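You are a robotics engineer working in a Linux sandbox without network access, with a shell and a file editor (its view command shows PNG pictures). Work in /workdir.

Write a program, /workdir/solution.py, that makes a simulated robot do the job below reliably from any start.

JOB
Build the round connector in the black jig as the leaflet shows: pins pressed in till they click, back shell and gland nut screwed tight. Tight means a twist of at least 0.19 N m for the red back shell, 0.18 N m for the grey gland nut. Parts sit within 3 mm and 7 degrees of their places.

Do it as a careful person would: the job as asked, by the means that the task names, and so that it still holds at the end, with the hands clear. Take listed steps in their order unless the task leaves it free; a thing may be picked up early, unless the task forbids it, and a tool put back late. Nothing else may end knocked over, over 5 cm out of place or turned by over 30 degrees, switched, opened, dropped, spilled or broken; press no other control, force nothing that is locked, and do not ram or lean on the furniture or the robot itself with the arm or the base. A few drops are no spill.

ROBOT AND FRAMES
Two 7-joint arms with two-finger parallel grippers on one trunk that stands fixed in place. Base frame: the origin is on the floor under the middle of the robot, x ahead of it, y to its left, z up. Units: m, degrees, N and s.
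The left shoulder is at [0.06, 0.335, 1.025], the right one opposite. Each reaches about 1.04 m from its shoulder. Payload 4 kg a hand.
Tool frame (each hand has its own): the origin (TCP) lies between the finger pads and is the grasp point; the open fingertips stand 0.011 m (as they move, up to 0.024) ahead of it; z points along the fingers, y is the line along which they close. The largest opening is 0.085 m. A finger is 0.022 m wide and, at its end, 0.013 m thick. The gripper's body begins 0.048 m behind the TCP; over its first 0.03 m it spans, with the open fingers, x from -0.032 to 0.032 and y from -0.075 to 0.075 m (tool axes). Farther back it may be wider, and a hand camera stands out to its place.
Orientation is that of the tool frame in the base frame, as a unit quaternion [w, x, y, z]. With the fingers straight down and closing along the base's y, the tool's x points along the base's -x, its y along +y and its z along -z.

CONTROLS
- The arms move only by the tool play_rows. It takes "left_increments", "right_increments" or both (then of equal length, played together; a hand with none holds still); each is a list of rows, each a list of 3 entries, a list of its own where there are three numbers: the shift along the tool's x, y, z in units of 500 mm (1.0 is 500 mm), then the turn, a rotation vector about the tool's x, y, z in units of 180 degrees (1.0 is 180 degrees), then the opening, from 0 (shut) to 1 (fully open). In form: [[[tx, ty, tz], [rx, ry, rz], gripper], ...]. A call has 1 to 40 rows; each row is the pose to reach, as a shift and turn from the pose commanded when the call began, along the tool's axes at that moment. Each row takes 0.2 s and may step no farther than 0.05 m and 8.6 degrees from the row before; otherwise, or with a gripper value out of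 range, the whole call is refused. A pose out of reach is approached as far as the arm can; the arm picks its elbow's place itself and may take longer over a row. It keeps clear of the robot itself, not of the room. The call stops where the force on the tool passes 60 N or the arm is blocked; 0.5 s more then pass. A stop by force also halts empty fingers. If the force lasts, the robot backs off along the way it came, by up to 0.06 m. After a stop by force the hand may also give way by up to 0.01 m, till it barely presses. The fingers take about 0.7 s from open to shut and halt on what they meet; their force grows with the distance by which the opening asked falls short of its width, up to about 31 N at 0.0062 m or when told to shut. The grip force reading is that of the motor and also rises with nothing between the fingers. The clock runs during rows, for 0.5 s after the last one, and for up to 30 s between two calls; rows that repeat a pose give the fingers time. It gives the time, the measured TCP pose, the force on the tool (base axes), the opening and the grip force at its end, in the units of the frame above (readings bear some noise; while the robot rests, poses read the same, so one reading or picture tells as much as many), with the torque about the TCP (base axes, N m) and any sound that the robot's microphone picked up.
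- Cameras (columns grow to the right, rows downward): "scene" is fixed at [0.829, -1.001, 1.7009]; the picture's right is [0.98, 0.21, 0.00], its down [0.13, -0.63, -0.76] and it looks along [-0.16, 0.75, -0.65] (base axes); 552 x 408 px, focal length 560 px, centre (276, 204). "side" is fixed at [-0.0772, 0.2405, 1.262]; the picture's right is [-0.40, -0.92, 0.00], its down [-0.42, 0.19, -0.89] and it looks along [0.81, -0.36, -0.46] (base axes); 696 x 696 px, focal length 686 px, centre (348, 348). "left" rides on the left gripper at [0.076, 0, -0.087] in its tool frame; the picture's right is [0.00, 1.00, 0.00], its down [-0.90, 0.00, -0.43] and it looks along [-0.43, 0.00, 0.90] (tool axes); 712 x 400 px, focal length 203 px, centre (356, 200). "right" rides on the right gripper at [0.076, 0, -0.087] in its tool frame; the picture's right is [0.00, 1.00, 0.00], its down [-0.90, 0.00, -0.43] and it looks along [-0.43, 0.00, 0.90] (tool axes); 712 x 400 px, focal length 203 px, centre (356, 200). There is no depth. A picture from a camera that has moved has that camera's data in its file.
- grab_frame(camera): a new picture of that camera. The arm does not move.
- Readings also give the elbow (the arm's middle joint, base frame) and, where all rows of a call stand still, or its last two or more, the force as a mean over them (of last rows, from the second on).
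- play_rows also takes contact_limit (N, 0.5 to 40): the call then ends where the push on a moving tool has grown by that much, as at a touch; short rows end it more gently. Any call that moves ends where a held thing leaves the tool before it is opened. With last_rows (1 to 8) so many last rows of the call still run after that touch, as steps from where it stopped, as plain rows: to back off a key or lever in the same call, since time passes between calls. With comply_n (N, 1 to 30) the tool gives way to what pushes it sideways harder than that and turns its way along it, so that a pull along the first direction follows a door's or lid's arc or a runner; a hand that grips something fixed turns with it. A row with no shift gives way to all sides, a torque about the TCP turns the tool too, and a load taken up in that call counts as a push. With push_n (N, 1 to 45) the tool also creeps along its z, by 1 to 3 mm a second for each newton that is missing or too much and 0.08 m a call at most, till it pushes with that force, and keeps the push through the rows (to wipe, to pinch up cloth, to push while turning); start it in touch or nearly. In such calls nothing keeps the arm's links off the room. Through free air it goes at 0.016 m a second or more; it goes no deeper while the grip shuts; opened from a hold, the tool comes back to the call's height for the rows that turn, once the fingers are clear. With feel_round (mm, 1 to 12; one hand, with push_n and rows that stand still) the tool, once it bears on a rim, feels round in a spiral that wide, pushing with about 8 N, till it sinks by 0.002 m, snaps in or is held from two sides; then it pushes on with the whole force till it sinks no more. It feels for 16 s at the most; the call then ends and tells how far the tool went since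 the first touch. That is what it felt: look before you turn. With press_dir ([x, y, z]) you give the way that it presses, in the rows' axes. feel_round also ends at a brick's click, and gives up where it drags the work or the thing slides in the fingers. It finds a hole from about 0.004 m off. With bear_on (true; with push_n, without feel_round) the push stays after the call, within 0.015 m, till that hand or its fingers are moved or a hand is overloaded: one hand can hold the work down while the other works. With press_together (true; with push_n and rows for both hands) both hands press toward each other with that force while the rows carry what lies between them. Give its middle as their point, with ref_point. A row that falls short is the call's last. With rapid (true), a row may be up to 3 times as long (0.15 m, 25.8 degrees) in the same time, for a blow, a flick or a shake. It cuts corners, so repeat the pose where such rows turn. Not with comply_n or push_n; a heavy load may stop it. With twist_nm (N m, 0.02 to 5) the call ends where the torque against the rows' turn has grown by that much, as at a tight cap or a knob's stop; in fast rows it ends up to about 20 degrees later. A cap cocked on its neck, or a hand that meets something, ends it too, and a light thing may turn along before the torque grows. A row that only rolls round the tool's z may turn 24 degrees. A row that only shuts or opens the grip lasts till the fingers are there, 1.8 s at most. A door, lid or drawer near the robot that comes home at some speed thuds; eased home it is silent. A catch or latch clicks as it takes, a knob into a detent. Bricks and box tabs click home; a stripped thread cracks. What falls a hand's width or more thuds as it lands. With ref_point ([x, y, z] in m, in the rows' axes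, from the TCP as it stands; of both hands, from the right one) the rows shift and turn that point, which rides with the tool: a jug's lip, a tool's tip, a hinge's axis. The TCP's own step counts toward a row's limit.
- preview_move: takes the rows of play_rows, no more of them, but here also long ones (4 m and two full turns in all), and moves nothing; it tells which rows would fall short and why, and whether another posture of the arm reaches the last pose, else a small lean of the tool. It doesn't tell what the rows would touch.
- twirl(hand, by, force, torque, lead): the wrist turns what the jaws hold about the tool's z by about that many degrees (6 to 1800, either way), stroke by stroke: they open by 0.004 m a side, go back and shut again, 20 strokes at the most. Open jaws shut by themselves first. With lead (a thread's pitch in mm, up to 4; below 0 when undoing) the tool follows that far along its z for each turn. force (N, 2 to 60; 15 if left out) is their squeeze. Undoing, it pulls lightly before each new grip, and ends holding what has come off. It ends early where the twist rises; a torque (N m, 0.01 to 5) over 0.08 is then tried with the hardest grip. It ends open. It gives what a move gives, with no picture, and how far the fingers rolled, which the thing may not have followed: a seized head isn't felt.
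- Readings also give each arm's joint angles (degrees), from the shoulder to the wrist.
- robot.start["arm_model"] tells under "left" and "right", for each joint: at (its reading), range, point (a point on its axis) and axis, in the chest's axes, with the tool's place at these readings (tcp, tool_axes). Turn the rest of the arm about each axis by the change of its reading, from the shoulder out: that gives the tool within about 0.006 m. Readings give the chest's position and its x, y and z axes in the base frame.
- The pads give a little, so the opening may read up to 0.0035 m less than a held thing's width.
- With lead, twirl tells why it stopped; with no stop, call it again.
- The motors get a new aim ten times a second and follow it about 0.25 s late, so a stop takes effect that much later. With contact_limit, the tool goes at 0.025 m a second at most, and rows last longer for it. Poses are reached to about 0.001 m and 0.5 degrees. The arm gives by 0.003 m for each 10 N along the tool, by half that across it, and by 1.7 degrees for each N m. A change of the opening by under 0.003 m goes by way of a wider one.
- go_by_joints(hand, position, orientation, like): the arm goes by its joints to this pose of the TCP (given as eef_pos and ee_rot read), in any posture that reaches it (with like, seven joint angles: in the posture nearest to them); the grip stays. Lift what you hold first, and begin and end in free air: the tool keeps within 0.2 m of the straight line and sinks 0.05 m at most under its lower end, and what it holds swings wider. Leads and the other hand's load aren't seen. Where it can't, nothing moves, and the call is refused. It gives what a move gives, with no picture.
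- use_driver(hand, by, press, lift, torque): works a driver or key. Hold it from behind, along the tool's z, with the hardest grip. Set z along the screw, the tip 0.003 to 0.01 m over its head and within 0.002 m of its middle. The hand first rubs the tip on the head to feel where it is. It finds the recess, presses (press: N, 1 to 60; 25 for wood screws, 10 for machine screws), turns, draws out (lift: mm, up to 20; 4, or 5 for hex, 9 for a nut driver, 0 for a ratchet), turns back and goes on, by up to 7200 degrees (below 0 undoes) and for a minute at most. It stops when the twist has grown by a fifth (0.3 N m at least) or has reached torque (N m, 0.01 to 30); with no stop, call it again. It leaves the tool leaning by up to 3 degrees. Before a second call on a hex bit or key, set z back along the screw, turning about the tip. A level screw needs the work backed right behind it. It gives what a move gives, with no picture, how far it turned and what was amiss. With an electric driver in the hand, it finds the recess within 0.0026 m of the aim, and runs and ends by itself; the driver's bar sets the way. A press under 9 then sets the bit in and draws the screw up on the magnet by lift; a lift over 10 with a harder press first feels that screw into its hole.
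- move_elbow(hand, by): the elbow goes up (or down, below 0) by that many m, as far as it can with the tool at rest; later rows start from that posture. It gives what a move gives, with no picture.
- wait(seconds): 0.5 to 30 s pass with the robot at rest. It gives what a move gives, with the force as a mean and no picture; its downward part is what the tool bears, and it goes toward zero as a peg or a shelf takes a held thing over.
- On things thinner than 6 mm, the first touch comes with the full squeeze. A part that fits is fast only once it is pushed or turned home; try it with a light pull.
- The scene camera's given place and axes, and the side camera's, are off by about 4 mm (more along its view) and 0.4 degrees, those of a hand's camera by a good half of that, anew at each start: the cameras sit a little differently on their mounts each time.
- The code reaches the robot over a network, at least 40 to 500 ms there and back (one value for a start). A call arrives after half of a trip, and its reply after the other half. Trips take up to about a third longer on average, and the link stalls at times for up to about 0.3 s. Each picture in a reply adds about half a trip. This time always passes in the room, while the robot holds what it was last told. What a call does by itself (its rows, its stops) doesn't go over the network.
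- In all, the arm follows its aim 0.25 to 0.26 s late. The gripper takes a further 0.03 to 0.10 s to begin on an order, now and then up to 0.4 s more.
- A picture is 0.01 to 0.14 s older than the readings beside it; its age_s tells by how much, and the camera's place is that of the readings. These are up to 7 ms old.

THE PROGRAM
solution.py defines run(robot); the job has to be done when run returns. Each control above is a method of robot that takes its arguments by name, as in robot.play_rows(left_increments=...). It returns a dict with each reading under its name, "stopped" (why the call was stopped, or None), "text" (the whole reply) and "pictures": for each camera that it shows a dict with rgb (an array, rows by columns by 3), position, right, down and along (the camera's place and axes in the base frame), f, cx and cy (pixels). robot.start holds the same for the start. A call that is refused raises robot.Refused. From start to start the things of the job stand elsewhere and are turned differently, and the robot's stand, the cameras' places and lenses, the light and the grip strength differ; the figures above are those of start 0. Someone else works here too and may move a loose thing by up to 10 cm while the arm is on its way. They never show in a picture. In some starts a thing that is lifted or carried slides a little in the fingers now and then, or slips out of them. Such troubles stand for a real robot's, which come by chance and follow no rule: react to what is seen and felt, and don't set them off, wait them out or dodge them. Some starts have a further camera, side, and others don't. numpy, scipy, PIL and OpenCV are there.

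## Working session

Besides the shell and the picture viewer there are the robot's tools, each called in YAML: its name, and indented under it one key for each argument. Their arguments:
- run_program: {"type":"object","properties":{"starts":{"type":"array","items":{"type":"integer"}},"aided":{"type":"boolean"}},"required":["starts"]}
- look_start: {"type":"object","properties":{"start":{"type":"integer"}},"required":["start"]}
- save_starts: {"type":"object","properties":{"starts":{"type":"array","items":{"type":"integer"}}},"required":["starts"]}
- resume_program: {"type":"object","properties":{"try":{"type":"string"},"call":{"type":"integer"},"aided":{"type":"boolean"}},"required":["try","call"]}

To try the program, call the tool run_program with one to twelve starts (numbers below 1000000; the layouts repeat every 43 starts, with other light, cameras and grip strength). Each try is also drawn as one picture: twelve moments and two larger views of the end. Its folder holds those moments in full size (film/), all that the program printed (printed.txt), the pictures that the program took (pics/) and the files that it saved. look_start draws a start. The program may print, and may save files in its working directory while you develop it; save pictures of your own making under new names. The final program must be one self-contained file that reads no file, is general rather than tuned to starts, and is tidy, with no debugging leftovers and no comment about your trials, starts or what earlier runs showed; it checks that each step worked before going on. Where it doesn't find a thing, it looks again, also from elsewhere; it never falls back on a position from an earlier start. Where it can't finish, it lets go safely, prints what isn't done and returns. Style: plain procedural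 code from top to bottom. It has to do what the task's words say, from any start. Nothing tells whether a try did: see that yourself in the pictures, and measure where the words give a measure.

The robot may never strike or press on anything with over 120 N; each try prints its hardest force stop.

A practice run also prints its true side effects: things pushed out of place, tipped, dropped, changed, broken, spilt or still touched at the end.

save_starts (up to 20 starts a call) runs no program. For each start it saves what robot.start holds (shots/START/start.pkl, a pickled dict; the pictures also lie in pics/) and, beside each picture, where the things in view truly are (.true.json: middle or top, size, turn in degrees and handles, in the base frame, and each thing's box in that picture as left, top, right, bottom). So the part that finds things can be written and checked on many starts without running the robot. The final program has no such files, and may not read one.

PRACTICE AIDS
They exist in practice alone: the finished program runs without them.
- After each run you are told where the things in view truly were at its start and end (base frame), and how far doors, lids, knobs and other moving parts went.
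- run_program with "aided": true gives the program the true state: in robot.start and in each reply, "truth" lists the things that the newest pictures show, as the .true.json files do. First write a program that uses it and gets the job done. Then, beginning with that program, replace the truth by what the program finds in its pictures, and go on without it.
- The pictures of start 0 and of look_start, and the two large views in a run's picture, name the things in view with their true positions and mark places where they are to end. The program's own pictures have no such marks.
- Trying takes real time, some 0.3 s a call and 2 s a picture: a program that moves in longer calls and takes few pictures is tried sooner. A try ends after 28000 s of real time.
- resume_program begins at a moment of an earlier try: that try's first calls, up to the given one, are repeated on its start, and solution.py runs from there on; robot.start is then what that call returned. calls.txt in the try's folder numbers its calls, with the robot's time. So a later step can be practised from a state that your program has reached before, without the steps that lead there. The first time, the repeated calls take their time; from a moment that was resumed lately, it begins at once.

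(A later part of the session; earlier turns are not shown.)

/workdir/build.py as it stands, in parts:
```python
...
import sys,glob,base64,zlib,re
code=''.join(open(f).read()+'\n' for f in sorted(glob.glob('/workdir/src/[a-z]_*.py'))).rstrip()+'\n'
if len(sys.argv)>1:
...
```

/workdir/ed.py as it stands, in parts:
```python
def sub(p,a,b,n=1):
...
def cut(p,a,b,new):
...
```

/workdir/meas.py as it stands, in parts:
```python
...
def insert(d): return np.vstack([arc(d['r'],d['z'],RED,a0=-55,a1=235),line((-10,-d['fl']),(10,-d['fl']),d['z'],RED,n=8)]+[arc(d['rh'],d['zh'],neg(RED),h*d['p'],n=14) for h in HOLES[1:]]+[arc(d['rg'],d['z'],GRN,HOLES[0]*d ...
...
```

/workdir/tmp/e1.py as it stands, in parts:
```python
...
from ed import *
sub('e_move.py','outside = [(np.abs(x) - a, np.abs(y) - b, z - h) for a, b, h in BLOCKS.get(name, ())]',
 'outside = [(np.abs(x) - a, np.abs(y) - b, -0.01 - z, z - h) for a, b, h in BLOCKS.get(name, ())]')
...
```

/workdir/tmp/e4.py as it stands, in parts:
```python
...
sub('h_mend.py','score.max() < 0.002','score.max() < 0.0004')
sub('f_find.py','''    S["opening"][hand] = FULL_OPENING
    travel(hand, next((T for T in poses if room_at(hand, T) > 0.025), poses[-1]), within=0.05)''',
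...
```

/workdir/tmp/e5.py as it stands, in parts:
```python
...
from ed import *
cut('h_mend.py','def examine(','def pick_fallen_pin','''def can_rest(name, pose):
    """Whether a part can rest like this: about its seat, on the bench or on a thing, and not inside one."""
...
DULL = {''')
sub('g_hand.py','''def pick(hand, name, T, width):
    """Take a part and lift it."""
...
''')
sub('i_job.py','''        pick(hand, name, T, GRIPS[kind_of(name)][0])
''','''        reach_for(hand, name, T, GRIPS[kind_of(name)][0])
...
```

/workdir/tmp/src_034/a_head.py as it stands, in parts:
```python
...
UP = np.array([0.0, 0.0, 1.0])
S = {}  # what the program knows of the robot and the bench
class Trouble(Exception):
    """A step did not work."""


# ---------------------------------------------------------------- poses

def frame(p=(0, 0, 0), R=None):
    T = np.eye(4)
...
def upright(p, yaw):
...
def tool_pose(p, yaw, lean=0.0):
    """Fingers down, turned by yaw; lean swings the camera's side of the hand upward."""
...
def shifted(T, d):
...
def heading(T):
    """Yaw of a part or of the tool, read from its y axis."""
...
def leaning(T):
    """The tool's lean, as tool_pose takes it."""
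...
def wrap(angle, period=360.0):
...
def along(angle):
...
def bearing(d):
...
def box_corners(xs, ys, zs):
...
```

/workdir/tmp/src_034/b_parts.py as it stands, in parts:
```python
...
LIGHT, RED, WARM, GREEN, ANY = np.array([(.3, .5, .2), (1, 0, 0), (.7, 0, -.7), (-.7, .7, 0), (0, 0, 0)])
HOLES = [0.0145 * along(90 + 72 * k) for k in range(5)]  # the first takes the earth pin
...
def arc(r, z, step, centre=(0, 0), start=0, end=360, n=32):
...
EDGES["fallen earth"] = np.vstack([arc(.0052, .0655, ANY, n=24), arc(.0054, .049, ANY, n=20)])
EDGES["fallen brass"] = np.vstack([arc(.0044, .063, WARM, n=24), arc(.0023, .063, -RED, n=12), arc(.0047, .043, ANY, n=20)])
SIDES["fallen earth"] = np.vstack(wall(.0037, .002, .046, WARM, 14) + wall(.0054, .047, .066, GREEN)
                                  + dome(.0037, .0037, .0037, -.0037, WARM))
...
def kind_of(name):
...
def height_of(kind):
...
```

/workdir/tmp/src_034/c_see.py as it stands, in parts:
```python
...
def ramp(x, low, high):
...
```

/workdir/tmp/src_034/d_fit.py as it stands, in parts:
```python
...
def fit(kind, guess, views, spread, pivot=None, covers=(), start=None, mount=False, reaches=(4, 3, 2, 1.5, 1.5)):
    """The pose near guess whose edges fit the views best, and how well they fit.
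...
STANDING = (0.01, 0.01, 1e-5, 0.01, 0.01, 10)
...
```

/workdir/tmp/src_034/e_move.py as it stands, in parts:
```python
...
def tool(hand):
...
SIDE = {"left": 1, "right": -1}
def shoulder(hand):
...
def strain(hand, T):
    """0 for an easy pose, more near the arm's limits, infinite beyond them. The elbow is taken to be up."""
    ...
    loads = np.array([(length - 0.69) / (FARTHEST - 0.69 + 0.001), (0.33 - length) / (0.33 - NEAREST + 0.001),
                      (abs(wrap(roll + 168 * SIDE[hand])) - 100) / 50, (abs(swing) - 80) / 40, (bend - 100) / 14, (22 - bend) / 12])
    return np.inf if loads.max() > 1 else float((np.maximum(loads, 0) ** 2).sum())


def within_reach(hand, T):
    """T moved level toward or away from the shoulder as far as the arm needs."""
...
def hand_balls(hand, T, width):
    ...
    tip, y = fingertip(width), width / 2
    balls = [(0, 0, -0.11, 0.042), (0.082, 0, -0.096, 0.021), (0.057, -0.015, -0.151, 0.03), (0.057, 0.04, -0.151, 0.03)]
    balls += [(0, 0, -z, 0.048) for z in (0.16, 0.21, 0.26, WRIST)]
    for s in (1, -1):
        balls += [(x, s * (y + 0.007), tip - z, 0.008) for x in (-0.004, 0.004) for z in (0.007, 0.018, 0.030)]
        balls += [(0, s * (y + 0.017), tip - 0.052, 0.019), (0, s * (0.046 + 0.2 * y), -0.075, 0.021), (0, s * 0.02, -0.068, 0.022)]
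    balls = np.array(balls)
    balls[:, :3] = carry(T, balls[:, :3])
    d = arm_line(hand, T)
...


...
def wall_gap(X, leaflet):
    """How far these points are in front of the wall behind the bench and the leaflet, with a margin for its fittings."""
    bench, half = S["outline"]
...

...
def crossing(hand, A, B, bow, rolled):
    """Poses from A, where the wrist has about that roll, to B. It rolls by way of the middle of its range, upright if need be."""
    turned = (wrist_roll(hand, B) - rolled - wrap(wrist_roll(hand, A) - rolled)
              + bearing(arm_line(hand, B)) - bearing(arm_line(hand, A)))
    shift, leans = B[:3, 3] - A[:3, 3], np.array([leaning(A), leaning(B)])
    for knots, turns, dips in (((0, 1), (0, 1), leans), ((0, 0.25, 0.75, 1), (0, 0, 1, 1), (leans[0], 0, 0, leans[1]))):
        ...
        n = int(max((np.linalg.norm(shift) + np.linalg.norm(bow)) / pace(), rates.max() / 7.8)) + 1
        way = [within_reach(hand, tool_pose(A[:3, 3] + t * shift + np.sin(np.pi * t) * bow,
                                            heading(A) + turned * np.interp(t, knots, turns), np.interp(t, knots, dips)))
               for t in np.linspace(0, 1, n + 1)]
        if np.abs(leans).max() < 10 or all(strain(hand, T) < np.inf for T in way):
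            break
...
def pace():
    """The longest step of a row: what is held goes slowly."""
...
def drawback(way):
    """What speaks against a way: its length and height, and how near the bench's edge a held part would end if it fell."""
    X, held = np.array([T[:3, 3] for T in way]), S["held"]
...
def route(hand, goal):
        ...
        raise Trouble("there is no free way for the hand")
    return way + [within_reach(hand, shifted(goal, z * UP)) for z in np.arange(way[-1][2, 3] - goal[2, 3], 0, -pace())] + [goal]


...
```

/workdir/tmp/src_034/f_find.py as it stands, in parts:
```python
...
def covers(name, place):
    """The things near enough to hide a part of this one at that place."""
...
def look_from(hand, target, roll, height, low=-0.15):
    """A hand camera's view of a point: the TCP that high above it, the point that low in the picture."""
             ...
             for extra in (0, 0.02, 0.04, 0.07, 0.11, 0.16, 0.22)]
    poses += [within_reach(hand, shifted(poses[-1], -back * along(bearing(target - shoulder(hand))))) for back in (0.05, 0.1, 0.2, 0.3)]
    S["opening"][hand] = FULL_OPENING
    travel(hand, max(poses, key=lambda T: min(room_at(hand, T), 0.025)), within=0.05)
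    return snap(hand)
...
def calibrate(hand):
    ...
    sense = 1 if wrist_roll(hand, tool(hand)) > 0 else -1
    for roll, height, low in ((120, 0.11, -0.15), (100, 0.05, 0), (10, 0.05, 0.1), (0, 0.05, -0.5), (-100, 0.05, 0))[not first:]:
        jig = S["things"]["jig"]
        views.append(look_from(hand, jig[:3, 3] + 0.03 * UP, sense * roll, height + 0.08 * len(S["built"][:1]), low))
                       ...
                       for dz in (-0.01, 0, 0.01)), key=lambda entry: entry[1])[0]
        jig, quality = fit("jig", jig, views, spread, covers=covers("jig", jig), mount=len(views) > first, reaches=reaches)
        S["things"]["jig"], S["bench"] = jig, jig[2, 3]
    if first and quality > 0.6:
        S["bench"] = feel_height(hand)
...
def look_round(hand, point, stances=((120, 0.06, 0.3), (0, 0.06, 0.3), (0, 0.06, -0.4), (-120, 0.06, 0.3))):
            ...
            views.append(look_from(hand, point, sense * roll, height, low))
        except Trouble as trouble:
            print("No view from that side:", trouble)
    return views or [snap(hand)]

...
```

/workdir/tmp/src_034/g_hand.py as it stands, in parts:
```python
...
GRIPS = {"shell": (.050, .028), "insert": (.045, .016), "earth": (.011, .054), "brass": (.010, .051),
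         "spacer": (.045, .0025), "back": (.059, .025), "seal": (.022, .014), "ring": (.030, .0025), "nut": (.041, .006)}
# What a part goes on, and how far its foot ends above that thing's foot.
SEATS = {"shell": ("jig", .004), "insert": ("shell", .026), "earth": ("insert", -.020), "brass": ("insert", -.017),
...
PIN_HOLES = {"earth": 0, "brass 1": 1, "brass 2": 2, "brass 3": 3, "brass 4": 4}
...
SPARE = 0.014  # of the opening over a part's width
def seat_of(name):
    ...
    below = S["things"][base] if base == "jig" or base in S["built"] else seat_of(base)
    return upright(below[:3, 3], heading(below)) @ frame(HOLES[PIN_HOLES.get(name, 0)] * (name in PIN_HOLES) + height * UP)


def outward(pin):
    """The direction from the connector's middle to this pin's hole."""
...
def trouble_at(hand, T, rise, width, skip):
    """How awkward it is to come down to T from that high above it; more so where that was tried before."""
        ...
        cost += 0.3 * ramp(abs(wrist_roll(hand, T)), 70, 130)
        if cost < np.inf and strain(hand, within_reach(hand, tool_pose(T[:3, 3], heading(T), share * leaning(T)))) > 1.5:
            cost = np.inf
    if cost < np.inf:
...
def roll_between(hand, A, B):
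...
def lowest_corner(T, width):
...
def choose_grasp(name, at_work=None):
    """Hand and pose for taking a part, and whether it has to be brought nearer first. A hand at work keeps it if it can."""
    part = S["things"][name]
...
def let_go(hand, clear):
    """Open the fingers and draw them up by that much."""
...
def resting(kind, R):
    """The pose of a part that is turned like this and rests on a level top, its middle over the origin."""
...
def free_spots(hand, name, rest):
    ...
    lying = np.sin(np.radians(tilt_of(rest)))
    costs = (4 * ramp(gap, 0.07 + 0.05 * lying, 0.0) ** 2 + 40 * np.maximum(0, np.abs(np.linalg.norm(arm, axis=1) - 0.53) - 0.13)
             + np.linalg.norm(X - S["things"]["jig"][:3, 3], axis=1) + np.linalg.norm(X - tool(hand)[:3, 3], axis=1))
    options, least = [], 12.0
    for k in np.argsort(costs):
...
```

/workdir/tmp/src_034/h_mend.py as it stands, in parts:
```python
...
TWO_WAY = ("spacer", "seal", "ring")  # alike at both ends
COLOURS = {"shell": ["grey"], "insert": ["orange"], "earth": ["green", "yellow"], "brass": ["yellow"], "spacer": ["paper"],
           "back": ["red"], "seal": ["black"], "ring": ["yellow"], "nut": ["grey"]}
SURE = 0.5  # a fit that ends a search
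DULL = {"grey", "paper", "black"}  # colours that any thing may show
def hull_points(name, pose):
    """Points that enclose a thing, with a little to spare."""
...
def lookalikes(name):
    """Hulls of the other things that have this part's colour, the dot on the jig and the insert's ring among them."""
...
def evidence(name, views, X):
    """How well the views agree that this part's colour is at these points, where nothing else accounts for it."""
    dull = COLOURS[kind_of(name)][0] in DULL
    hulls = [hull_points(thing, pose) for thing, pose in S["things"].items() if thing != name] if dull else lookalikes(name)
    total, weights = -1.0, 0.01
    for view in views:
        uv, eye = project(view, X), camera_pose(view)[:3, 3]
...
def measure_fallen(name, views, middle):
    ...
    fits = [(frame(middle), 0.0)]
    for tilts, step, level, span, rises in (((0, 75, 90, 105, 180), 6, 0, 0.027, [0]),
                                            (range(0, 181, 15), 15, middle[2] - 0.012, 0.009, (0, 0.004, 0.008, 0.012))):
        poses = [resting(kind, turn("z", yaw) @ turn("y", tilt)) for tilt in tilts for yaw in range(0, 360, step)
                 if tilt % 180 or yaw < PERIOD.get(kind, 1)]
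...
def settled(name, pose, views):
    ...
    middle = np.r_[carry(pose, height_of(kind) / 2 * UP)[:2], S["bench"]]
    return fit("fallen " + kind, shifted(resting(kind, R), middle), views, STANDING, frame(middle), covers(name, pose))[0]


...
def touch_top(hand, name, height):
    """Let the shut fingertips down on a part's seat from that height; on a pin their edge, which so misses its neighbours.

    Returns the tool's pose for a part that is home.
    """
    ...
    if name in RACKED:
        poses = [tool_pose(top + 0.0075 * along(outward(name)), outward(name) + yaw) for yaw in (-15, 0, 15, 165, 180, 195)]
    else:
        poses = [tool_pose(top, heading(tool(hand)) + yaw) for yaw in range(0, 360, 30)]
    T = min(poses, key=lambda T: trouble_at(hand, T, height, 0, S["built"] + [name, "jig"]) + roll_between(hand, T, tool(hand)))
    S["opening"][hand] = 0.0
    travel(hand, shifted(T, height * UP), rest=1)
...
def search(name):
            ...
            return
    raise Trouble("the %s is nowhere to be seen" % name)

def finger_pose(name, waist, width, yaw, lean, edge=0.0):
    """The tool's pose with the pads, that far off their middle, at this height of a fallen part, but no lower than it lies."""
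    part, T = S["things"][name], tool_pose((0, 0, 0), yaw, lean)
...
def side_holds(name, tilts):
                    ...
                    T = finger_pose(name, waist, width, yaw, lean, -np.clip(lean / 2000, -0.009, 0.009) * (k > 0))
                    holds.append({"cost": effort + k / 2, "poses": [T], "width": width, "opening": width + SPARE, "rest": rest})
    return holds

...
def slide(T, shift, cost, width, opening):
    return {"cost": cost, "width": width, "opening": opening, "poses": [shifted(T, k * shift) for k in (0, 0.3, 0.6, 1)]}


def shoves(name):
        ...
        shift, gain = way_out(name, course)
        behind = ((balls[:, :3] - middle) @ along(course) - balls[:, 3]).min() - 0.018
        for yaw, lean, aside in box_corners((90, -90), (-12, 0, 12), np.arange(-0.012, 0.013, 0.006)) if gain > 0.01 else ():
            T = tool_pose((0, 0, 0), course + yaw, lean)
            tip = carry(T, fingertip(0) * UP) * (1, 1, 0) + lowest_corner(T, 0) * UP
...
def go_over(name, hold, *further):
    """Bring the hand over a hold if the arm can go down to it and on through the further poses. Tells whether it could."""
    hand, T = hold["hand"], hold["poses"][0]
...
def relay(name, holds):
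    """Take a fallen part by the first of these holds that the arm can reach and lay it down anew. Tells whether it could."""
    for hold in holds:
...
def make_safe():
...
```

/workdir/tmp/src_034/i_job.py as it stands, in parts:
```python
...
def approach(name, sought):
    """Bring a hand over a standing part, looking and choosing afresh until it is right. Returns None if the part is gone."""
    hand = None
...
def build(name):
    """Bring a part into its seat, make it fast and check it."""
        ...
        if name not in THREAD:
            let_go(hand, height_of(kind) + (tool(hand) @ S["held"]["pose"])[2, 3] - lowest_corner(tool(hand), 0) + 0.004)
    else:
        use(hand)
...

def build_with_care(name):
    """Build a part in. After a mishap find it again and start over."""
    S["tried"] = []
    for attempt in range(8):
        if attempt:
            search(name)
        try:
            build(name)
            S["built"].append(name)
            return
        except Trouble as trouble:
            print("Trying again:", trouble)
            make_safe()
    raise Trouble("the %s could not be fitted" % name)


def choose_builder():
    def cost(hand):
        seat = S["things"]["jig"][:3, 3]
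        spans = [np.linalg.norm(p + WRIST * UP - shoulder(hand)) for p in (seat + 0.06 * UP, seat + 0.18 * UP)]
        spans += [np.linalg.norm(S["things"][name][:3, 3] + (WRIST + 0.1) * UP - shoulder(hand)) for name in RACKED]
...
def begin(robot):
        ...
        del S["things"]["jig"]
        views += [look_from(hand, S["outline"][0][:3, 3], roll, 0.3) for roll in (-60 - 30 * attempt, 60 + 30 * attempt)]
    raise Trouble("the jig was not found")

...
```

```bash
cd /workdir && cat > tmp/e35.py <<'E'
import sys; sys.path.insert(0,'/workdir')
from ed import sub, cut
sub('a_head.py','''    """A step did not work."""
''','''    """A step did not work."""


class Lost(Trouble):
    """A search of the whole bench did not find a part."""
''')
sub('h_mend.py','raise Trouble("the %s is nowhere to be seen" % name)','raise Lost("the %s is nowhere to be seen" % name)')
cut('i_job.py','def build_with_care','def choose_builder','''def build_with_care(name):
    """Build a part in. After a mishap find it again and start over."""
    S["tried"], missed = [], 0
    for attempt in range(10):
        try:
            if attempt:
                search(name)
            build(name)
            S["built"].append(name)
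            return
        except Trouble as trouble:
            missed += isinstance(trouble, Lost)
            if missed == 2:
                raise
            print("Trying again:", trouble)
            make_safe()
    raise Trouble("the %s could not be fitted" % name)


''')
sub('i_job.py','''    except Trouble as trouble:
        print("Stopped, as %s. Not fitted: %s." % (trouble, ", ".join(name for name in ORDER if name not in S["built"])))
''','''    except (Trouble, ArithmeticError, LookupError, TypeError, ValueError, cv2.error) as trouble:
        print("Stopped:", trouble)
        print("Not fitted:", ", ".join(name for name in ORDER if name not in S["built"]))
''')

# long lines
sub('b_parts.py','''EDGES["fallen brass"] = np.vstack([arc(.0044, .063, WARM, n=24), arc(.0023, .063, -RED, n=12), arc(.0047, .043, ANY, n=20)])''',
'''EDGES["fallen brass"] = np.vstack([arc(.0044, .063, WARM, n=24), arc(.0023, .063, -RED, n=12),
                                   arc(.0047, .043, ANY, n=20)])''')
sub('e_move.py','''                      (abs(wrap(roll + 168 * SIDE[hand])) - 100) / 50, (abs(swing) - 80) / 40, (bend - 100) / 14, (22 - bend) / 12])''',
'''                      (abs(wrap(roll + 168 * SIDE[hand])) - 100) / 50, (abs(swing) - 80) / 40,
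                      (bend - 100) / 14, (22 - bend) / 12])''')
sub('e_move.py','''    balls = [(0, 0, -0.11, 0.042), (0.082, 0, -0.096, 0.021), (0.057, -0.015, -0.151, 0.03), (0.057, 0.04, -0.151, 0.03)]
''','''    balls = [(0, 0, -0.11, 0.042), (0.082, 0, -0.096, 0.021)] + [(0.057, side, -0.151, 0.03) for side in (-0.015, 0.04)]
''')
sub('e_move.py','''        balls += [(0, s * (y + 0.017), tip - 0.052, 0.019), (0, s * (0.046 + 0.2 * y), -0.075, 0.021), (0, s * 0.02, -0.068, 0.022)]
''','''        balls += [(0, s * (y + 0.017), tip - 0.052, 0.019), (0, s * (0.046 + 0.2 * y), -0.075, 0.021),
                  (0, s * 0.02, -0.068, 0.022)]
''')
sub('e_move.py','''"""How far these points are in front of the wall behind the bench and the leaflet, with a margin for its fittings."""''',
'''"""How far these points are from the wall behind the bench and the leaflet, less a margin for its fittings."""''')
sub('e_move.py','''"""Poses from A, where the wrist has about that roll, to B. It rolls by way of the middle of its range, upright if need be."""''',
'''"""Poses from A, where the wrist has about that roll, to B.

    The wrist rolls by way of the middle of its range, with the hand upright if need be.
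    """''')
sub('e_move.py','''        way = [within_reach(hand, tool_pose(A[:3, 3] + t * shift + np.sin(np.pi * t) * bow,
                                            heading(A) + turned * np.interp(t, knots, turns), np.interp(t, knots, dips)))
''','''        way = [within_reach(hand, tool_pose(A[:3, 3] + t * shift + np.sin(np.pi * t) * bow,
                                            heading(A) + turned * np.interp(t, knots, turns),
                                            np.interp(t, knots, dips)))
''')
sub('e_move.py','''"""What speaks against a way: its length and height, and how near the bench's edge a held part would end if it fell."""''',
'''"""What speaks against a way: its length and height, and how near the bench's edge a held part could fall."""''')
sub('e_move.py','''    return way + [within_reach(hand, shifted(goal, z * UP)) for z in np.arange(way[-1][2, 3] - goal[2, 3], 0, -pace())] + [goal]
''','''    descent = np.arange(way[-1][2, 3] - goal[2, 3], 0, -pace())
    return way + [within_reach(hand, shifted(goal, z * UP)) for z in descent] + [goal]
''')
sub('f_find.py','''    poses += [within_reach(hand, shifted(poses[-1], -back * along(bearing(target - shoulder(hand))))) for back in (0.05, 0.1, 0.2, 0.3)]
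''','''    poses += [within_reach(hand, shifted(poses[-1], -back * along(bearing(target - shoulder(hand)))))
              for back in (0.05, 0.1, 0.2, 0.3)]
''')
sub('f_find.py','''    for roll, height, low in ((120, 0.11, -0.15), (100, 0.05, 0), (10, 0.05, 0.1), (0, 0.05, -0.5), (-100, 0.05, 0))[not first:]:
''','''    stances = ((120, 0.11, -0.15), (100, 0.05, 0), (10, 0.05, 0.1), (0, 0.05, -0.5), (-100, 0.05, 0))
    for roll, height, low in stances if first else stances[1:]:
''')
sub('f_find.py','''        jig, quality = fit("jig", jig, views, spread, covers=covers("jig", jig), mount=len(views) > first, reaches=reaches)
''','''        jig, quality = fit("jig", jig, views, spread, covers=covers("jig", jig), mount=len(views) > first,
                           reaches=reaches)
''')
sub('g_hand.py','''         "spacer": (.045, .0025), "back": (.059, .025), "seal": (.022, .014), "ring": (.030, .0025), "nut": (.041, .006)}''',
'''         "spacer": (.045, .0025), "back": (.059, .025), "seal": (.022, .014), "ring": (.030, .0025),
         "nut": (.041, .006)}''')
sub('g_hand.py','''    return upright(below[:3, 3], heading(below)) @ frame(HOLES[PIN_HOLES.get(name, 0)] * (name in PIN_HOLES) + height * UP)
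''','''    hole = HOLES[PIN_HOLES[name]] if name in PIN_HOLES else 0
    return upright(below[:3, 3], heading(below)) @ frame(hole + height * UP)
''')
sub('g_hand.py','''        if cost < np.inf and strain(hand, within_reach(hand, tool_pose(T[:3, 3], heading(T), share * leaning(T)))) > 1.5:
''','''        on_the_way = within_reach(hand, tool_pose(T[:3, 3], heading(T), share * leaning(T)))
        if cost < np.inf and strain(hand, on_the_way) > 1.5:
''')
sub('g_hand.py','''"""Hand and pose for taking a part, and whether it has to be brought nearer first. A hand at work keeps it if it can."""''',
'''"""Hand and pose for taking a part, and whether it has to be brought nearer first. A hand at work comes first."""''')
sub('g_hand.py','''    costs = (4 * ramp(gap, 0.07 + 0.05 * lying, 0.0) ** 2 + 40 * np.maximum(0, np.abs(np.linalg.norm(arm, axis=1) - 0.53) - 0.13)
''','''    costs = (4 * ramp(gap, 0.07 + 0.05 * lying, 0.0) ** 2
             + 40 * np.maximum(0, np.abs(np.linalg.norm(arm, axis=1) - 0.53) - 0.13)
''')
sub('h_mend.py','''COLOURS = {"shell": ["grey"], "insert": ["orange"], "earth": ["green", "yellow"], "brass": ["yellow"], "spacer": ["paper"],
           "back": ["red"],''','''COLOURS = {"shell": ["grey"], "insert": ["orange"], "earth": ["green", "yellow"], "brass": ["yellow"],
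           "spacer": ["paper"], "back": ["red"],''')
sub('h_mend.py','''    dull = COLOURS[kind_of(name)][0] in DULL
    hulls = [hull_points(thing, pose) for thing, pose in S["things"].items() if thing != name] if dull else lookalikes(name)
''','''    dull = COLOURS[kind_of(name)][0] in DULL
    others = [hull_points(thing, pose) for thing, pose in S["things"].items() if thing != name]
    hulls = others if dull else lookalikes(name)
''')
sub('h_mend.py','''    for tilts, step, level, span, rises in (((0, 75, 90, 105, 180), 6, 0, 0.027, [0]),
                                            (range(0, 181, 15), 15, middle[2] - 0.012, 0.009, (0, 0.004, 0.008, 0.012))):
''','''    flat = ((0, 75, 90, 105, 180), 6, 0, 0.027, [0])
    perched = (range(0, 181, 15), 15, middle[2] - 0.012, 0.009, (0, 0.004, 0.008, 0.012))
    for tilts, step, level, span, rises in (flat, perched):
''')
sub('h_mend.py','''    return fit("fallen " + kind, shifted(resting(kind, R), middle), views, STANDING, frame(middle), covers(name, pose))[0]
''','''    guess = shifted(resting(kind, R), middle)
    return fit("fallen " + kind, guess, views, STANDING, frame(middle), covers(name, pose))[0]
''')
sub('h_mend.py','''"""Let the shut fingertips down on a part's seat from that height; on a pin their edge, which so misses its neighbours.

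    Returns''','''"""Let the shut fingertips down on a part's seat from that height.

    A pin is touched with their edge, which so misses its neighbours. Returns''')
sub('h_mend.py','''        poses = [tool_pose(top + 0.0075 * along(outward(name)), outward(name) + yaw) for yaw in (-15, 0, 15, 165, 180, 195)]
''','''        poses = [tool_pose(top + 0.0075 * along(outward(name)), outward(name) + yaw)
                 for yaw in (-15, 0, 15, 165, 180, 195)]
''')
sub('h_mend.py','''    T = min(poses, key=lambda T: trouble_at(hand, T, height, 0, S["built"] + [name, "jig"]) + roll_between(hand, T, tool(hand)))
''','''    skip = S["built"] + [name, "jig"]
    T = min(poses, key=lambda T: trouble_at(hand, T, height, 0, skip) + roll_between(hand, T, tool(hand)))
''')
sub('h_mend.py','''"""The tool's pose with the pads, that far off their middle, at this height of a fallen part, but no lower than it lies."""''',
'''"""The tool's pose with the pads, that far off their middle, at this height of a fallen part, never below it."""''')
sub('h_mend.py','''                    holds.append({"cost": effort + k / 2, "poses": [T], "width": width, "opening": width + SPARE, "rest": rest})
''','''                    holds.append({"cost": effort + k / 2, "poses": [T], "rest": rest,
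                                  "width": width, "opening": width + SPARE})
''')
sub('h_mend.py','''    return {"cost": cost, "width": width, "opening": opening, "poses": [shifted(T, k * shift) for k in (0, 0.3, 0.6, 1)]}
''','''    poses = [shifted(T, k * shift) for k in (0, 0.3, 0.6, 1)]
    return {"cost": cost, "poses": poses, "width": width, "opening": opening}
''')
sub('h_mend.py','''        behind = ((balls[:, :3] - middle) @ along(course) - balls[:, 3]).min() - 0.018
        for yaw, lean, aside in box_corners((90, -90), (-12, 0, 12), np.arange(-0.012, 0.013, 0.006)) if gain > 0.01 else ():
''','''        if gain <= 0.01:
            continue
        behind = ((balls[:, :3] - middle) @ along(course) - balls[:, 3]).min() - 0.018
        for yaw, lean, aside in box_corners((90, -90), (-12, 0, 12), np.arange(-0.012, 0.013, 0.006)):
''')
sub('h_mend.py','''"""Bring the hand over a hold if the arm can go down to it and on through the further poses. Tells whether it could."""''',
'''"""Bring the hand over a hold if the arm can go down to it and on through the further poses. Tells if it could."""''')
sub('h_mend.py','''"""Take a fallen part by the first of these holds that the arm can reach and lay it down anew. Tells whether it could."""''',
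'''"""Take a fallen part by the first of these holds in reach and lay it down anew. Tells whether it could."""''')
sub('i_job.py','''"""Bring a hand over a standing part, looking and choosing afresh until it is right. Returns None if the part is gone."""''',
'''"""Bring a hand over a standing part, looking and choosing afresh until it is right. None if the part is gone."""''')
sub('i_job.py','''            let_go(hand, height_of(kind) + (tool(hand) @ S["held"]["pose"])[2, 3] - lowest_corner(tool(hand), 0) + 0.004)
''','''            top = (tool(hand) @ S["held"]["pose"])[2, 3] + height_of(kind)
            let_go(hand, top - lowest_corner(tool(hand), 0) + 0.004)
''')
sub('i_job.py','''        views += [look_from(hand, S["outline"][0][:3, 3], roll, 0.3) for roll in (-60 - 30 * attempt, 60 + 30 * attempt)]
''','''        views += [look_from(hand, S["outline"][0][:3, 3], side * (60 + 30 * attempt), 0.3) for side in (-1, 1)]
''')
E
python tmp/e35.py && awk 'length>120 {print FILENAME":"FNR": "length}' src/*.py; python build.py && python -c "import solution" && python build.py chaos_pins.py
```

```text
(no output)
```

run_program:
  starts: [2153,2159,2166,2174,2181,2187]
  aided: true

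```text
start 2153: the program ran to its end; ended at 2648 s after 1043 calls; force stops 0; side effects: none; picture: runs/036_start2153/film.png
truly, at the start (base frame, m): flanged shell middle [0.585, -0.111, 0.759], turned 79.0 degrees; orange insert middle [0.33, -0.105, 0.753], turned -5.0 degrees; white pin spacer middle [0.453, -0.569, 0.746], turned -102.0 degrees; black rubber seal middle [0.298, -0.247, 0.751], turned -137.0 degrees; yellow clamp ring middle [0.511, -0.309, 0.746], turned -30.0 degrees; green earth pin middle [0.441, -0.156, 0.777], turned -86.0 degrees; brass pin middle [0.436, -0.089, 0.778], turned -86.0 degrees; brass pin middle [0.439, -0.123, 0.778], turned -86.0 degrees; brass pin middle [0.444, -0.19, 0.778], turned -86.0 degrees; brass pin middle [0.447, -0.224, 0.778], turned -86.0 degrees; red back shell middle [0.496, -0.465, 0.778], turned -74.0 degrees; grey gland nut middle [0.363, -0.48, 0.753], turned -137.0 degrees; pin rack middle [0.441, -0.156, 0.765], turned -86.0 degrees; leaflet middle [0.688, -0.418, 0.873], turned -93.0 degrees
truly, at the end (base frame, m): flanged shell middle [0.41, -0.35, 0.763], turned -91.0 degrees; orange insert middle [0.412, -0.349, 0.783], turned -91.0 degrees; white pin spacer middle [0.453, -0.569, 0.746], turned -102.0 degrees; black rubber seal middle [0.298, -0.247, 0.751], turned -137.0 degrees; yellow clamp ring middle [0.511, -0.309, 0.746], turned -30.0 degrees; green earth pin middle [0.425, -0.35, 0.783], turned -102.0 degrees; brass pin middle [0.414, -0.363, 0.785], turned 25.0 degrees; brass pin middle [0.398, -0.358, 0.785], turned 93.0 degrees; brass pin middle [0.399, -0.341, 0.785], turned -135.0 degrees; brass pin middle [0.415, -0.336, 0.785], turned -160.0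 degrees; red back shell middle [0.496, -0.465, 0.778], turned -74.0 degrees; grey gland nut middle [0.363, -0.48, 0.753], turned -137.0 degrees
truly, parts that move: door lever turns from 0 (shut) to 40 (open) degrees: -0 at the start, -0 to -0 on the way, -0 at the end
s {'push': "{'push_n': 8} z839.3"} [-1.9, 0.1, 9.4] w 0.0
The connector is built.
============================================================================================================================================================================================================================================================================================================================================================================================================================================================================================================================================================================================================================================================================================================================================================================================================================================================================================================================================================================================================================================================================================================================================================================================================================================================================================================================================================================================================================================================================================================================================================================================================================================================================================================================================================================================================================================================================================================================================================================================================================================================================================================================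==================================================================================================================================================================================================================================================================================================================================================================== built 7 t 2647.6

start 2159: the program ran to its end; ended at 992 s after 326 calls; force stops 0; side effects: none; picture: runs/036_start2159/film.png
truly, at the start (base frame, m): flanged shell middle [0.377, 0.146, 0.759], turned 152.0 degrees; orange insert middle [0.469, 0.059, 0.753], turned -161.0 degrees; white pin spacer middle [0.69, 0.125, 0.746], turned 32.0 degrees; black rubber seal middle [0.804, 0.01, 0.751], turned 125.0 degrees; yellow clamp ring middle [0.828, -0.096, 0.746], turned -130.0 degrees; green earth pin middle [0.559, 0.228, 0.777], turned -34.0 degrees; brass pin middle [0.503, 0.267, 0.778], turned -34.0 degrees; brass pin middle [0.531, 0.247, 0.778], turned -34.0 degrees; brass pin middle [0.587, 0.209, 0.778], turned -34.0 degrees; brass pin middle [0.616, 0.19, 0.778], turned -34.0 degrees; red back shell middle [0.54, -0.04, 0.778], turned 103.0 degrees; grey gland nut middle [0.683, -0.125, 0.753], turned 161.0 degrees; pin rack middle [0.559, 0.228, 0.765], turned -34.0 degrees; door lever middle [0.573, 0.731, 1.021], turned to -0.0 degrees (shut 0.0, open 40.0)
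truly, at the end (base frame, m): flanged shell middle [0.643, 0.007, 0.763], turned -45.0 degrees; orange insert middle [0.644, 0.008, 0.783], turned -45.0 degrees; white pin spacer middle [0.69, 0.125, 0.746], turned 32.0 degrees; black rubber seal middle [0.804, 0.01, 0.751], turned 125.0 degrees; yellow clamp ring middle [0.828, -0.096, 0.746], turned -130.0 degrees; green earth pin middle [0.653, 0.017, 0.783], turned -14.0 degrees; brass pin middle [0.503, 0.267, 0.778], turned -34.0 degrees; brass pin middle [0.531, 0.247, 0.778], turned -34.0 degrees; brass pin middle [0.587, 0.209, 0.778], turned -34.0 degrees; brass pin middle [0.616, 0.19, 0.778], turned -34.0 degrees; red back shell middle [0.54, -0.04, 0.778], turned 103.0 degrees; grey gland nut middle [0.683, -0.125, 0.753], turned 161.0 degrees; door lever middle [0.573, 0.731, 1.021], turned to -0.0 degrees (shut 0.0, open 40.0); door middle [0.369, 0.935, 0.999], turned to 0.0 degrees (shut 0.0, open 100.0)
truly, parts that move: door lever turns from 0 (shut) to 40 (open) degrees: -0 at the start, -0 to -0 on the way, -0 at the end; door turns from 0 (shut) to 100 (open) degrees: 0 at the start, 0 to 0 on the way, 0 at the end
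aw': -34.0, 'tilt': 0, 'foot_top_z': [0.747, 0.81]}]}
[324 970s] checkpoint mishap
=============================================================================================================================================================================================================================================================================================================================================================================================================================================================================================================================================================================================================================================================================================================================================================================================================================================================================================================================================================================================================================================================================================================================================================================================================================================================================================================================================================================================================================================================================================================================================================================================================================================================================================================================================================================================================================================================================================================================================================================================================================================================================================================================================================================================================================================================================================================================================================================================================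=================================================================================== built 3 t 991.9

start 2166: the program ran to its end; ended at 1302 s after 509 calls; force stops 0; side effects: none; picture: runs/036_start2166/film.png
truly, at the start (base frame, m): flanged shell middle [0.699, -0.115, 0.759], turned 56.0 degrees; orange insert middle [0.515, 0.251, 0.753], turned -12.0 degrees; white pin spacer middle [0.513, -0.026, 0.746], turned -156.0 degrees; black rubber seal middle [0.459, 0.099, 0.751], turned -19.0 degrees; yellow clamp ring middle [0.945, -0.109, 0.746], turned 128.0 degrees; green earth pin middle [0.521, 0.143, 0.777], turned -46.0 degrees; brass pin middle [0.474, 0.192, 0.778], turned -46.0 degrees; brass pin middle [0.498, 0.168, 0.778], turned -46.0 degrees; brass pin middle [0.545, 0.118, 0.778], turned -46.0 degrees; brass pin middle [0.569, 0.094, 0.778], turned -46.0 degrees; red back shell middle [0.821, -0.11, 0.778], turned -68.0 degrees; grey gland nut middle [0.737, 0.071, 0.753], turned 125.0 degrees; pin rack middle [0.521, 0.143, 0.765], turned -46.0 degrees; leaflet middle [0.776, 0.254, 0.873], turned -48.0 degrees
truly, at the end (base frame, m): flanged shell middle [0.644, 0.007, 0.763], turned -45.0 degrees; orange insert middle [0.645, 0.008, 0.783], turned -47.0 degrees; white pin spacer middle [0.513, -0.026, 0.746], turned -156.0 degrees; black rubber seal middle [0.459, 0.099, 0.751], turned -19.0 degrees; yellow clamp ring middle [0.945, -0.109, 0.746], turned 128.0 degrees; green earth pin middle [0.654, 0.017, 0.783], turned -36.0 degrees; brass pin middle [0.657, 0.0, 0.785], turned -94.0 degrees; brass pin middle [0.641, -0.007, 0.785], turned -78.0 degrees; brass pin middle [0.629, 0.006, 0.785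], turned 99.0 degrees; brass pin middle [0.638, 0.02, 0.785], turned -8.0 degrees; red back shell middle [0.821, -0.11, 0.778], turned -68.0 degrees; grey gland nut middle [0.737, 0.071, 0.753], turned 125.0 degrees; door lever middle [0.573, 0.731, 1.021], turned to -0.0 degrees (shut 0.0, open 40.0); door middle [0.369, 0.935, 0.999], turned to 0.0 degrees (shut 0.0, open 100.0)
truly, parts that move: door lever turns from 0 (shut) to 40 (open) degrees: -0 at the start, -0 to -0 on the way, -0 at the end; door turns from 0 (shut) to 100 (open) degrees: 0 at the start, 0 to 0 on the way, 0 at the end
push': "{'push_n': 8} z839.7"} [-2.5, -1.0, 7.4] w 0.0004
The connector is built.
===========================================================================================================================================================================================================================================================================================================================================================================================================================================================================================================================================================================================================================================================================================================================================================================================================================================================================================================================================================================================================================================================================================================================================================================================================================================================================================================================================================================================================================================================================================================================================================================================================================================================================================================================================================================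===================================================================================================================================================================================================================================================================================================================================================================================================================================================================================================================================================================================================================================================================================================================== built 7 t 1302.0

start 2174: the program ran to its end; ended at 701 s after 338 calls; force stops 0; side effects: none; picture: runs/036_start2174/film.png
truly, at the start (base frame, m): flanged shell middle [0.439, 0.07, 0.759], turned 89.0 degrees; orange insert middle [0.464, -0.042, 0.753], turned -72.0 degrees; white pin spacer middle [0.511, -0.109, 0.746], turned -155.0 degrees; black rubber seal middle [0.687, -0.05, 0.751], turned 119.0 degrees; yellow clamp ring middle [0.712, -0.213, 0.746], turned -98.0 degrees; green earth pin middle [0.423, 0.213, 0.777], turned -44.0 degrees; brass pin middle [0.375, 0.26, 0.778], turned -44.0 degrees; brass pin middle [0.399, 0.236, 0.778], turned -44.0 degrees; brass pin middle [0.448, 0.189, 0.778], turned -44.0 degrees; brass pin middle [0.472, 0.165, 0.778], turned -44.0 degrees; red back shell middle [0.63, -0.097, 0.778], turned 109.0 degrees; grey gland nut middle [0.565, -0.16, 0.753], turned 54.0 degrees; pin rack middle [0.423, 0.213, 0.765], turned -44.0 degrees; leaflet middle [0.735, 0.214, 0.873], turned -55.0 degrees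; door lever middle [0.503, 0.731, 1.021], turned to -0.0 degrees (shut 0.0, open 40.0)
truly, at the end (base frame, m): flanged shell middle [0.573, 0.008, 0.763], turned -45.0 degrees; orange insert middle [0.574, 0.009, 0.783], turned -48.0 degrees; white pin spacer middle [0.511, -0.109, 0.746], turned -155.0 degrees; black rubber seal middle [0.687, -0.05, 0.751], turned 119.0 degrees; yellow clamp ring middle [0.712, -0.213, 0.746], turned -98.0 degrees; green earth pin middle [0.583, 0.018, 0.783], turned -87.0 degrees; brass pin middle [0.585, 0.001, 0.785], turned -62.0 degrees; brass pin middle [0.57, -0.006, 0.785], turned -116.0 degrees; brass pin middle [0.558, 0.006, 0.785], turned -79.0 degrees; brass pin middle [0.567, 0.021, 0.785], turned -99.0 degrees; red back shell middle [0.63, -0.097, 0.778], turned 109.0 degrees; grey gland nut middle [0.565, -0.16, 0.753], turned 54.0 degrees; door lever middle [0.503, 0.731, 1.021], turned to -0.0 degrees (shut 0.0, open 40.0); door middle [0.298, 0.935, 0.999], turned to 0.0 degrees (shut 0.0, open 100.0)
truly, parts that move: door lever turns from 0 (shut) to 40 (open) degrees: -0 at the start, -0 to -0 on the way, -0 at the end; door turns from 0 (shut) to 100 (open) degrees: 0 at the start, 0 to 0 on the way, 0 at the end
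s {'push': "{'push_n': 8} z839.7"} [-1.6, -2.5, 9.1] w 0.0
The connector is built.
=============================================================================================================================================================================================================================================================================================================================================================================================================================================================================================================================================================================================================================================================================================================================================================================================================================================================================================================================================================================================================================================================================================================================================================================================================================================================================================================================================================================================================================================================================================================================================================================================================================================================================================================================================================================================================================================================================================================================================================================================================================================================================================================================================================================================================================================================================================================================================================================================================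=================================================================================== built 7 t 700.8

start 2181: the program ran to its end; ended at 1015 s after 341 calls; force stops 0; side effects: none; picture: runs/036_start2181/film.png
truly, at the start (base frame, m): flanged shell middle [0.401, 0.026, 0.759], turned 135.0 degrees; orange insert middle [0.388, 0.143, 0.753], turned -101.0 degrees; white pin spacer middle [0.686, -0.249, 0.746], turned -9.0 degrees; black rubber seal middle [0.669, -0.176, 0.751], turned -147.0 degrees; yellow clamp ring middle [0.838, -0.17, 0.746], turned 148.0 degrees; green earth pin middle [0.465, 0.225, 0.777], turned -66.0 degrees; brass pin middle [0.437, 0.287, 0.778], turned -66.0 degrees; brass pin middle [0.451, 0.256, 0.778], turned -66.0 degrees; brass pin middle [0.479, 0.194, 0.778], turned -66.0 degrees; brass pin middle [0.492, 0.163, 0.778], turned -66.0 degrees; red back shell middle [0.583, -0.12, 0.778], turned 36.0 degrees; grey gland nut middle [0.849, -0.062, 0.753], turned -141.0 degrees; pin rack middle [0.465, 0.225, 0.765], turned -66.0 degrees; leaflet middle [0.748, 0.236, 0.873], turned -42.0 degrees
truly, at the end (base frame, m): flanged shell middle [0.573, 0.007, 0.763], turned -45.0 degrees; orange insert middle [0.574, 0.008, 0.783], turned -46.0 degrees; white pin spacer middle [0.686, -0.249, 0.746], turned -9.0 degrees; black rubber seal middle [0.669, -0.176, 0.751], turned -147.0 degrees; yellow clamp ring middle [0.838, -0.17, 0.746], turned 148.0 degrees; green earth pin middle [0.584, 0.017, 0.783], turned -127.0 degrees; brass pin middle [0.437, 0.287, 0.778], turned -66.0 degrees; brass pin middle [0.451, 0.256, 0.778], turned -66.0 degrees; brass pin middle [0.479, 0.194,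 0.778], turned -66.0 degrees; brass pin middle [0.493, 0.163, 0.778], turned -66.0 degrees; red back shell middle [0.583, -0.12, 0.778], turned 36.0 degrees; grey gland nut middle [0.849, -0.062, 0.753], turned -141.0 degrees; door lever middle [0.502, 0.731, 1.021], turned to -0.0 degrees (shut 0.0, open 40.0); door middle [0.298, 0.935, 0.999], turned to 0.0 degrees (shut 0.0, open 100.0)
truly, parts that move: door lever turns from 0 (shut) to 40 (open) degrees: -0 at the start, -0 to -0 on the way, -0 at the end; door turns from 0 (shut) to 100 (open) degrees: 0 at the start, 0 to 0 on the way, 0 at the end
w': -66.0, 'tilt': 0, 'foot_top_z': [0.747, 0.81]}]}
[339 991s] checkpoint mishap
=================================================================================================================================================================================================================================================================================================================================================================================================================================================================================================================================================================================================================================================================================================================================================================================================================================================================================================================================================================================================================================================================================================================================================================================================================================================================================================================================================================================================================================================================================================================================================================================================================================================================================================================================================================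=============================================================================================================================================================================================================================================================================================================================================================================================================================================================================================================================================================================================================================================================================================================================== built 3 t 1015.1

start 2187: the program ran to its end; ended at 1656 s after 651 calls; force stops 0; side effects: none; picture: runs/036_start2187/film.png
truly, at the start (base frame, m): flanged shell middle [0.614, -0.124, 0.759], turned 145.0 degrees; orange insert middle [0.385, 0.008, 0.753], turned 151.0 degrees; white pin spacer middle [0.456, -0.026, 0.746], turned 106.0 degrees; black rubber seal middle [0.745, -0.074, 0.751], turned 169.0 degrees; yellow clamp ring middle [0.747, -0.222, 0.746], turned -95.0 degrees; green earth pin middle [0.454, 0.197, 0.777], turned -80.0 degrees; brass pin middle [0.443, 0.264, 0.778], turned -80.0 degrees; brass pin middle [0.448, 0.231, 0.778], turned -80.0 degrees; brass pin middle [0.46, 0.164, 0.778], turned -80.0 degrees; brass pin middle [0.465, 0.13, 0.778], turned -80.0 degrees; red back shell middle [0.695, -0.013, 0.778], turned 147.0 degrees; grey gland nut middle [0.708, -0.145, 0.753], turned 59.0 degrees; pin rack middle [0.454, 0.197, 0.765], turned -80.0 degrees; leaflet middle [0.755, 0.198, 0.873], turned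 -37.0 degrees
truly, at the end (base frame, m): flanged shell middle [0.573, 0.008, 0.763], turned -45.0 degrees; orange insert middle [0.574, 0.009, 0.783], turned -44.0 degrees; white pin spacer middle [0.456, -0.026, 0.746], turned 106.0 degrees; black rubber seal middle [0.745, -0.074, 0.751], turned 169.0 degrees; yellow clamp ring middle [0.747, -0.222, 0.746], turned -95.0 degrees; green earth pin middle [0.583, 0.018, 0.783], turned -127.0 degrees; brass pin middle [0.571, -0.007, 0.785], turned -61.0 degrees; brass pin middle [0.559, 0.005, 0.785], turned -33.0 degrees; brass pin middle [0.538, 0.143, 0.771], turned -9.0 degrees; brass pin middle [0.567, 0.02, 0.785], turned 2.0 degrees; red back shell middle [0.695, -0.013, 0.778], turned 147.0 degrees; grey gland nut middle [0.708, -0.145, 0.753], turned 59.0 degrees; door lever middle [0.503, 0.731, 1.021], turned to -0.0 degrees (shut 0.0, open 40.0); door middle [0.298, 0.935, 0.999], turned to 0.0 degrees (shut 0.0, open 100.0)
truly, parts that move: door lever turns from 0 (shut) to 40 (open) degrees: -0 at the start, -0 to -0 on the way, -0 at the end; door turns from 0 (shut) to 100 (open) degrees: 0 at the start, 0 to 0 on the way, 0 at the end
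w': 2.0, 'tilt': 0, 'foot_top_z': [0.753, 0.816]}]}
[649 1644s] checkpoint mishap
==============================================================================================================================================================================================================================================================================================================================================================================================================================================================================================================================================================================================================================================================================================================================================================================================================================================================================================================================================================================================================================================================================================================================================================================================================================================================================================================================================================================================================================================================================================================================================================================================================================================================================================================================================================================================================================================================================================================================================================================================================================================================================================================================================================================================================================================================================================================================================================================================================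================================================================================== built 6 t 1655.8
```

```bash
cd /workdir; for s in 2159 2181; do echo == $s; grep -v "^\[[0-9]* [0-9]*s\]        ERR\|choose\|checkpoint\|rack (" runs/036_start$s/printed.txt | awk '/FORCED DROP brass 1/{p=1} p' | cut -c1-210 | head -50; done
```

```text
== 2159
== 2181
[144 300s] FORCED DROP brass 1 1 14 (491.2 163.4 801.7 y114.0 t0.3)
Trying again: forced drop
[146 303s] MISHAP {'brass': [{'centre': [0.437, 0.287, 0.778], 'yaw': -66.0, 'tilt': 0, 'foot_top_z': [0.747, 0.81]}, {'centre': [0.451, 0.256, 0.778], 'yaw': -66.0, 'tilt': 0, 'foot_top_z': [0.747, 0.81]}, {'c
[165 346s] fallen brass 1 (450.9 255.5 747.0 y-0.0 t0.5) q 0.58 colour 0.65 ERR [-0.1 -0.2  0.5] tilt 0 dyaw -0.0
[165 346s] examined [443.35 271.24 800.23] 0.0
[173 379s] fallen brass 1 (492.6 162.5 747.1 y0.0 t0.4) q 0.58 colour 0.66 ERR [-0.4 -0.3  0.6] tilt 0 dyaw 0.0
[173 379s] examined [485.71 178.16 800.59] 0.0
No view from that side: there is no free way for the hand
No view from that side: there is no free way for the hand
No view from that side: there is no free way for the hand
No view from that side: there is no free way for the hand
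[174 379s] fallen brass 1 (0.0 0.0 0.0 y-0.0 t0.0) q 0.00 colour 0.00 ERR [-479.  -194.  -746.5] tilt 0 dyaw 0.0
[174 379s] examined [0. 0. 0.] 0.0
[198 459s] fallen brass 1 (450.6 256.3 747.2 y-0.0 t0.3) q 0.58 colour 0.65 ERR [-0.4  0.1  0.7] tilt 0 dyaw -0.0
[198 459s] examined [443.09 272.04 799.48] 0.0
[206 491s] fallen brass 1 (477.5 193.4 747.2 y0.0 t1.0) q 0.60 colour 0.73 ERR [-1.  -0.3  0.7] tilt 0 dyaw -0.0
[206 491s] examined [486.54 176.59 799.84] 0.0
[223 556s] calibrated left (572.6 7.2 739.9 y-44.7 t0.0) [-1.43 -1.01 -4.82 -0.82 -4.11  0.69] 0.83
[240 607s] fallen brass 1 (450.5 255.7 747.2 y0.0 t0.3) q 0.60 colour 0.65 ERR [-0.4 -0.2  0.7] tilt 0 dyaw 0.0
[240 607s] examined [443.67 273.31 803.42] 0.0
[248 648s] fallen brass 1 (493.1 162.6 747.3 y-0.0 t0.6) q 0.53 colour 0.62 ERR [-0.1 -0.1  0.8] tilt 0 dyaw 0.0
[248 648s] examined [486.29 177.72 802.97] 0.0
Trying again: the brass 1 is nowhere to be seen
[248 648s] MISHAP {'brass': [{'centre': [0.437, 0.287, 0.778], 'yaw': -66.0, 'tilt': 0, 'foot_top_z': [0.747, 0.81]}, {'centre': [0.451, 0.256, 0.778], 'yaw': -66.0, 'tilt': 0, 'foot_top_z': [0.747, 0.81]}, {'c
[265 718s] fallen brass 1 (450.2 255.9 747.0 y0.0 t0.6) q 0.58 colour 0.65 ERR [-0.5 -0.1  0.5] tilt 0 dyaw 0.0
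[265 718s] examined [442.79 272.2  800.13] 0.0
[273 751s] fallen brass 1 (492.2 162.8 746.9 y-0.0 t0.5) q 0.55 colour 0.63 ERR [-0.5 -0.1  0.4] tilt 0 dyaw -0.0
[273 751s] examined [486.16 177.31 800.51] 0.0
[297 833s] fallen brass 1 (450.8 255.7 747.1 y-0.0 t0.3) q 0.60 colour 0.65 ERR [-0.3 -0.1  0.6] tilt 0 dyaw -0.0
[297 833s] examined [442.57 273.17 799.82] 0.0
[305 865s] fallen brass 1 (478.0 193.8 747.1 y0.0 t0.4) q 0.58 colour 0.70 ERR [-0.8 -0.1  0.6] tilt 0 dyaw 0.0
[305 865s] examined [486.62 176.52 800.34] 0.0
[331 959s] fallen brass 1 (492.7 162.6 747.0 y0.0 t0.4) q 0.56 colour 0.62 ERR [-0.3 -0.2  0.5] tilt 0 dyaw 0.0
[331 959s] examined [485.17 180.99 803.84] 0.0
[339 991s] fallen brass 1 (437.1 286.8 747.0 y60.1 t0.4) q 0.60 colour 0.73 ERR [-0.1 -0.1  0.5] tilt 0 dyaw 0.0
[339 991s] examined [444.95 270.52 804.69] 0.0
Stopped: the brass 1 is nowhere to be seen
Not fitted: brass 1, brass 2, brass 3, brass 4
[339 991s] MISHAP {'brass': [{'centre': [0.437, 0.287, 0.778], 'yaw': -66.0, 'tilt': 0, 'foot_top_z': [0.747, 0.81]}, {'centre': [0.451, 0.256, 0.778], 'yaw': -66.0, 'tilt': 0, 'foot_top_z': [0.747, 0.81]}, {'c
==================================================================================================================================================================================================================
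```

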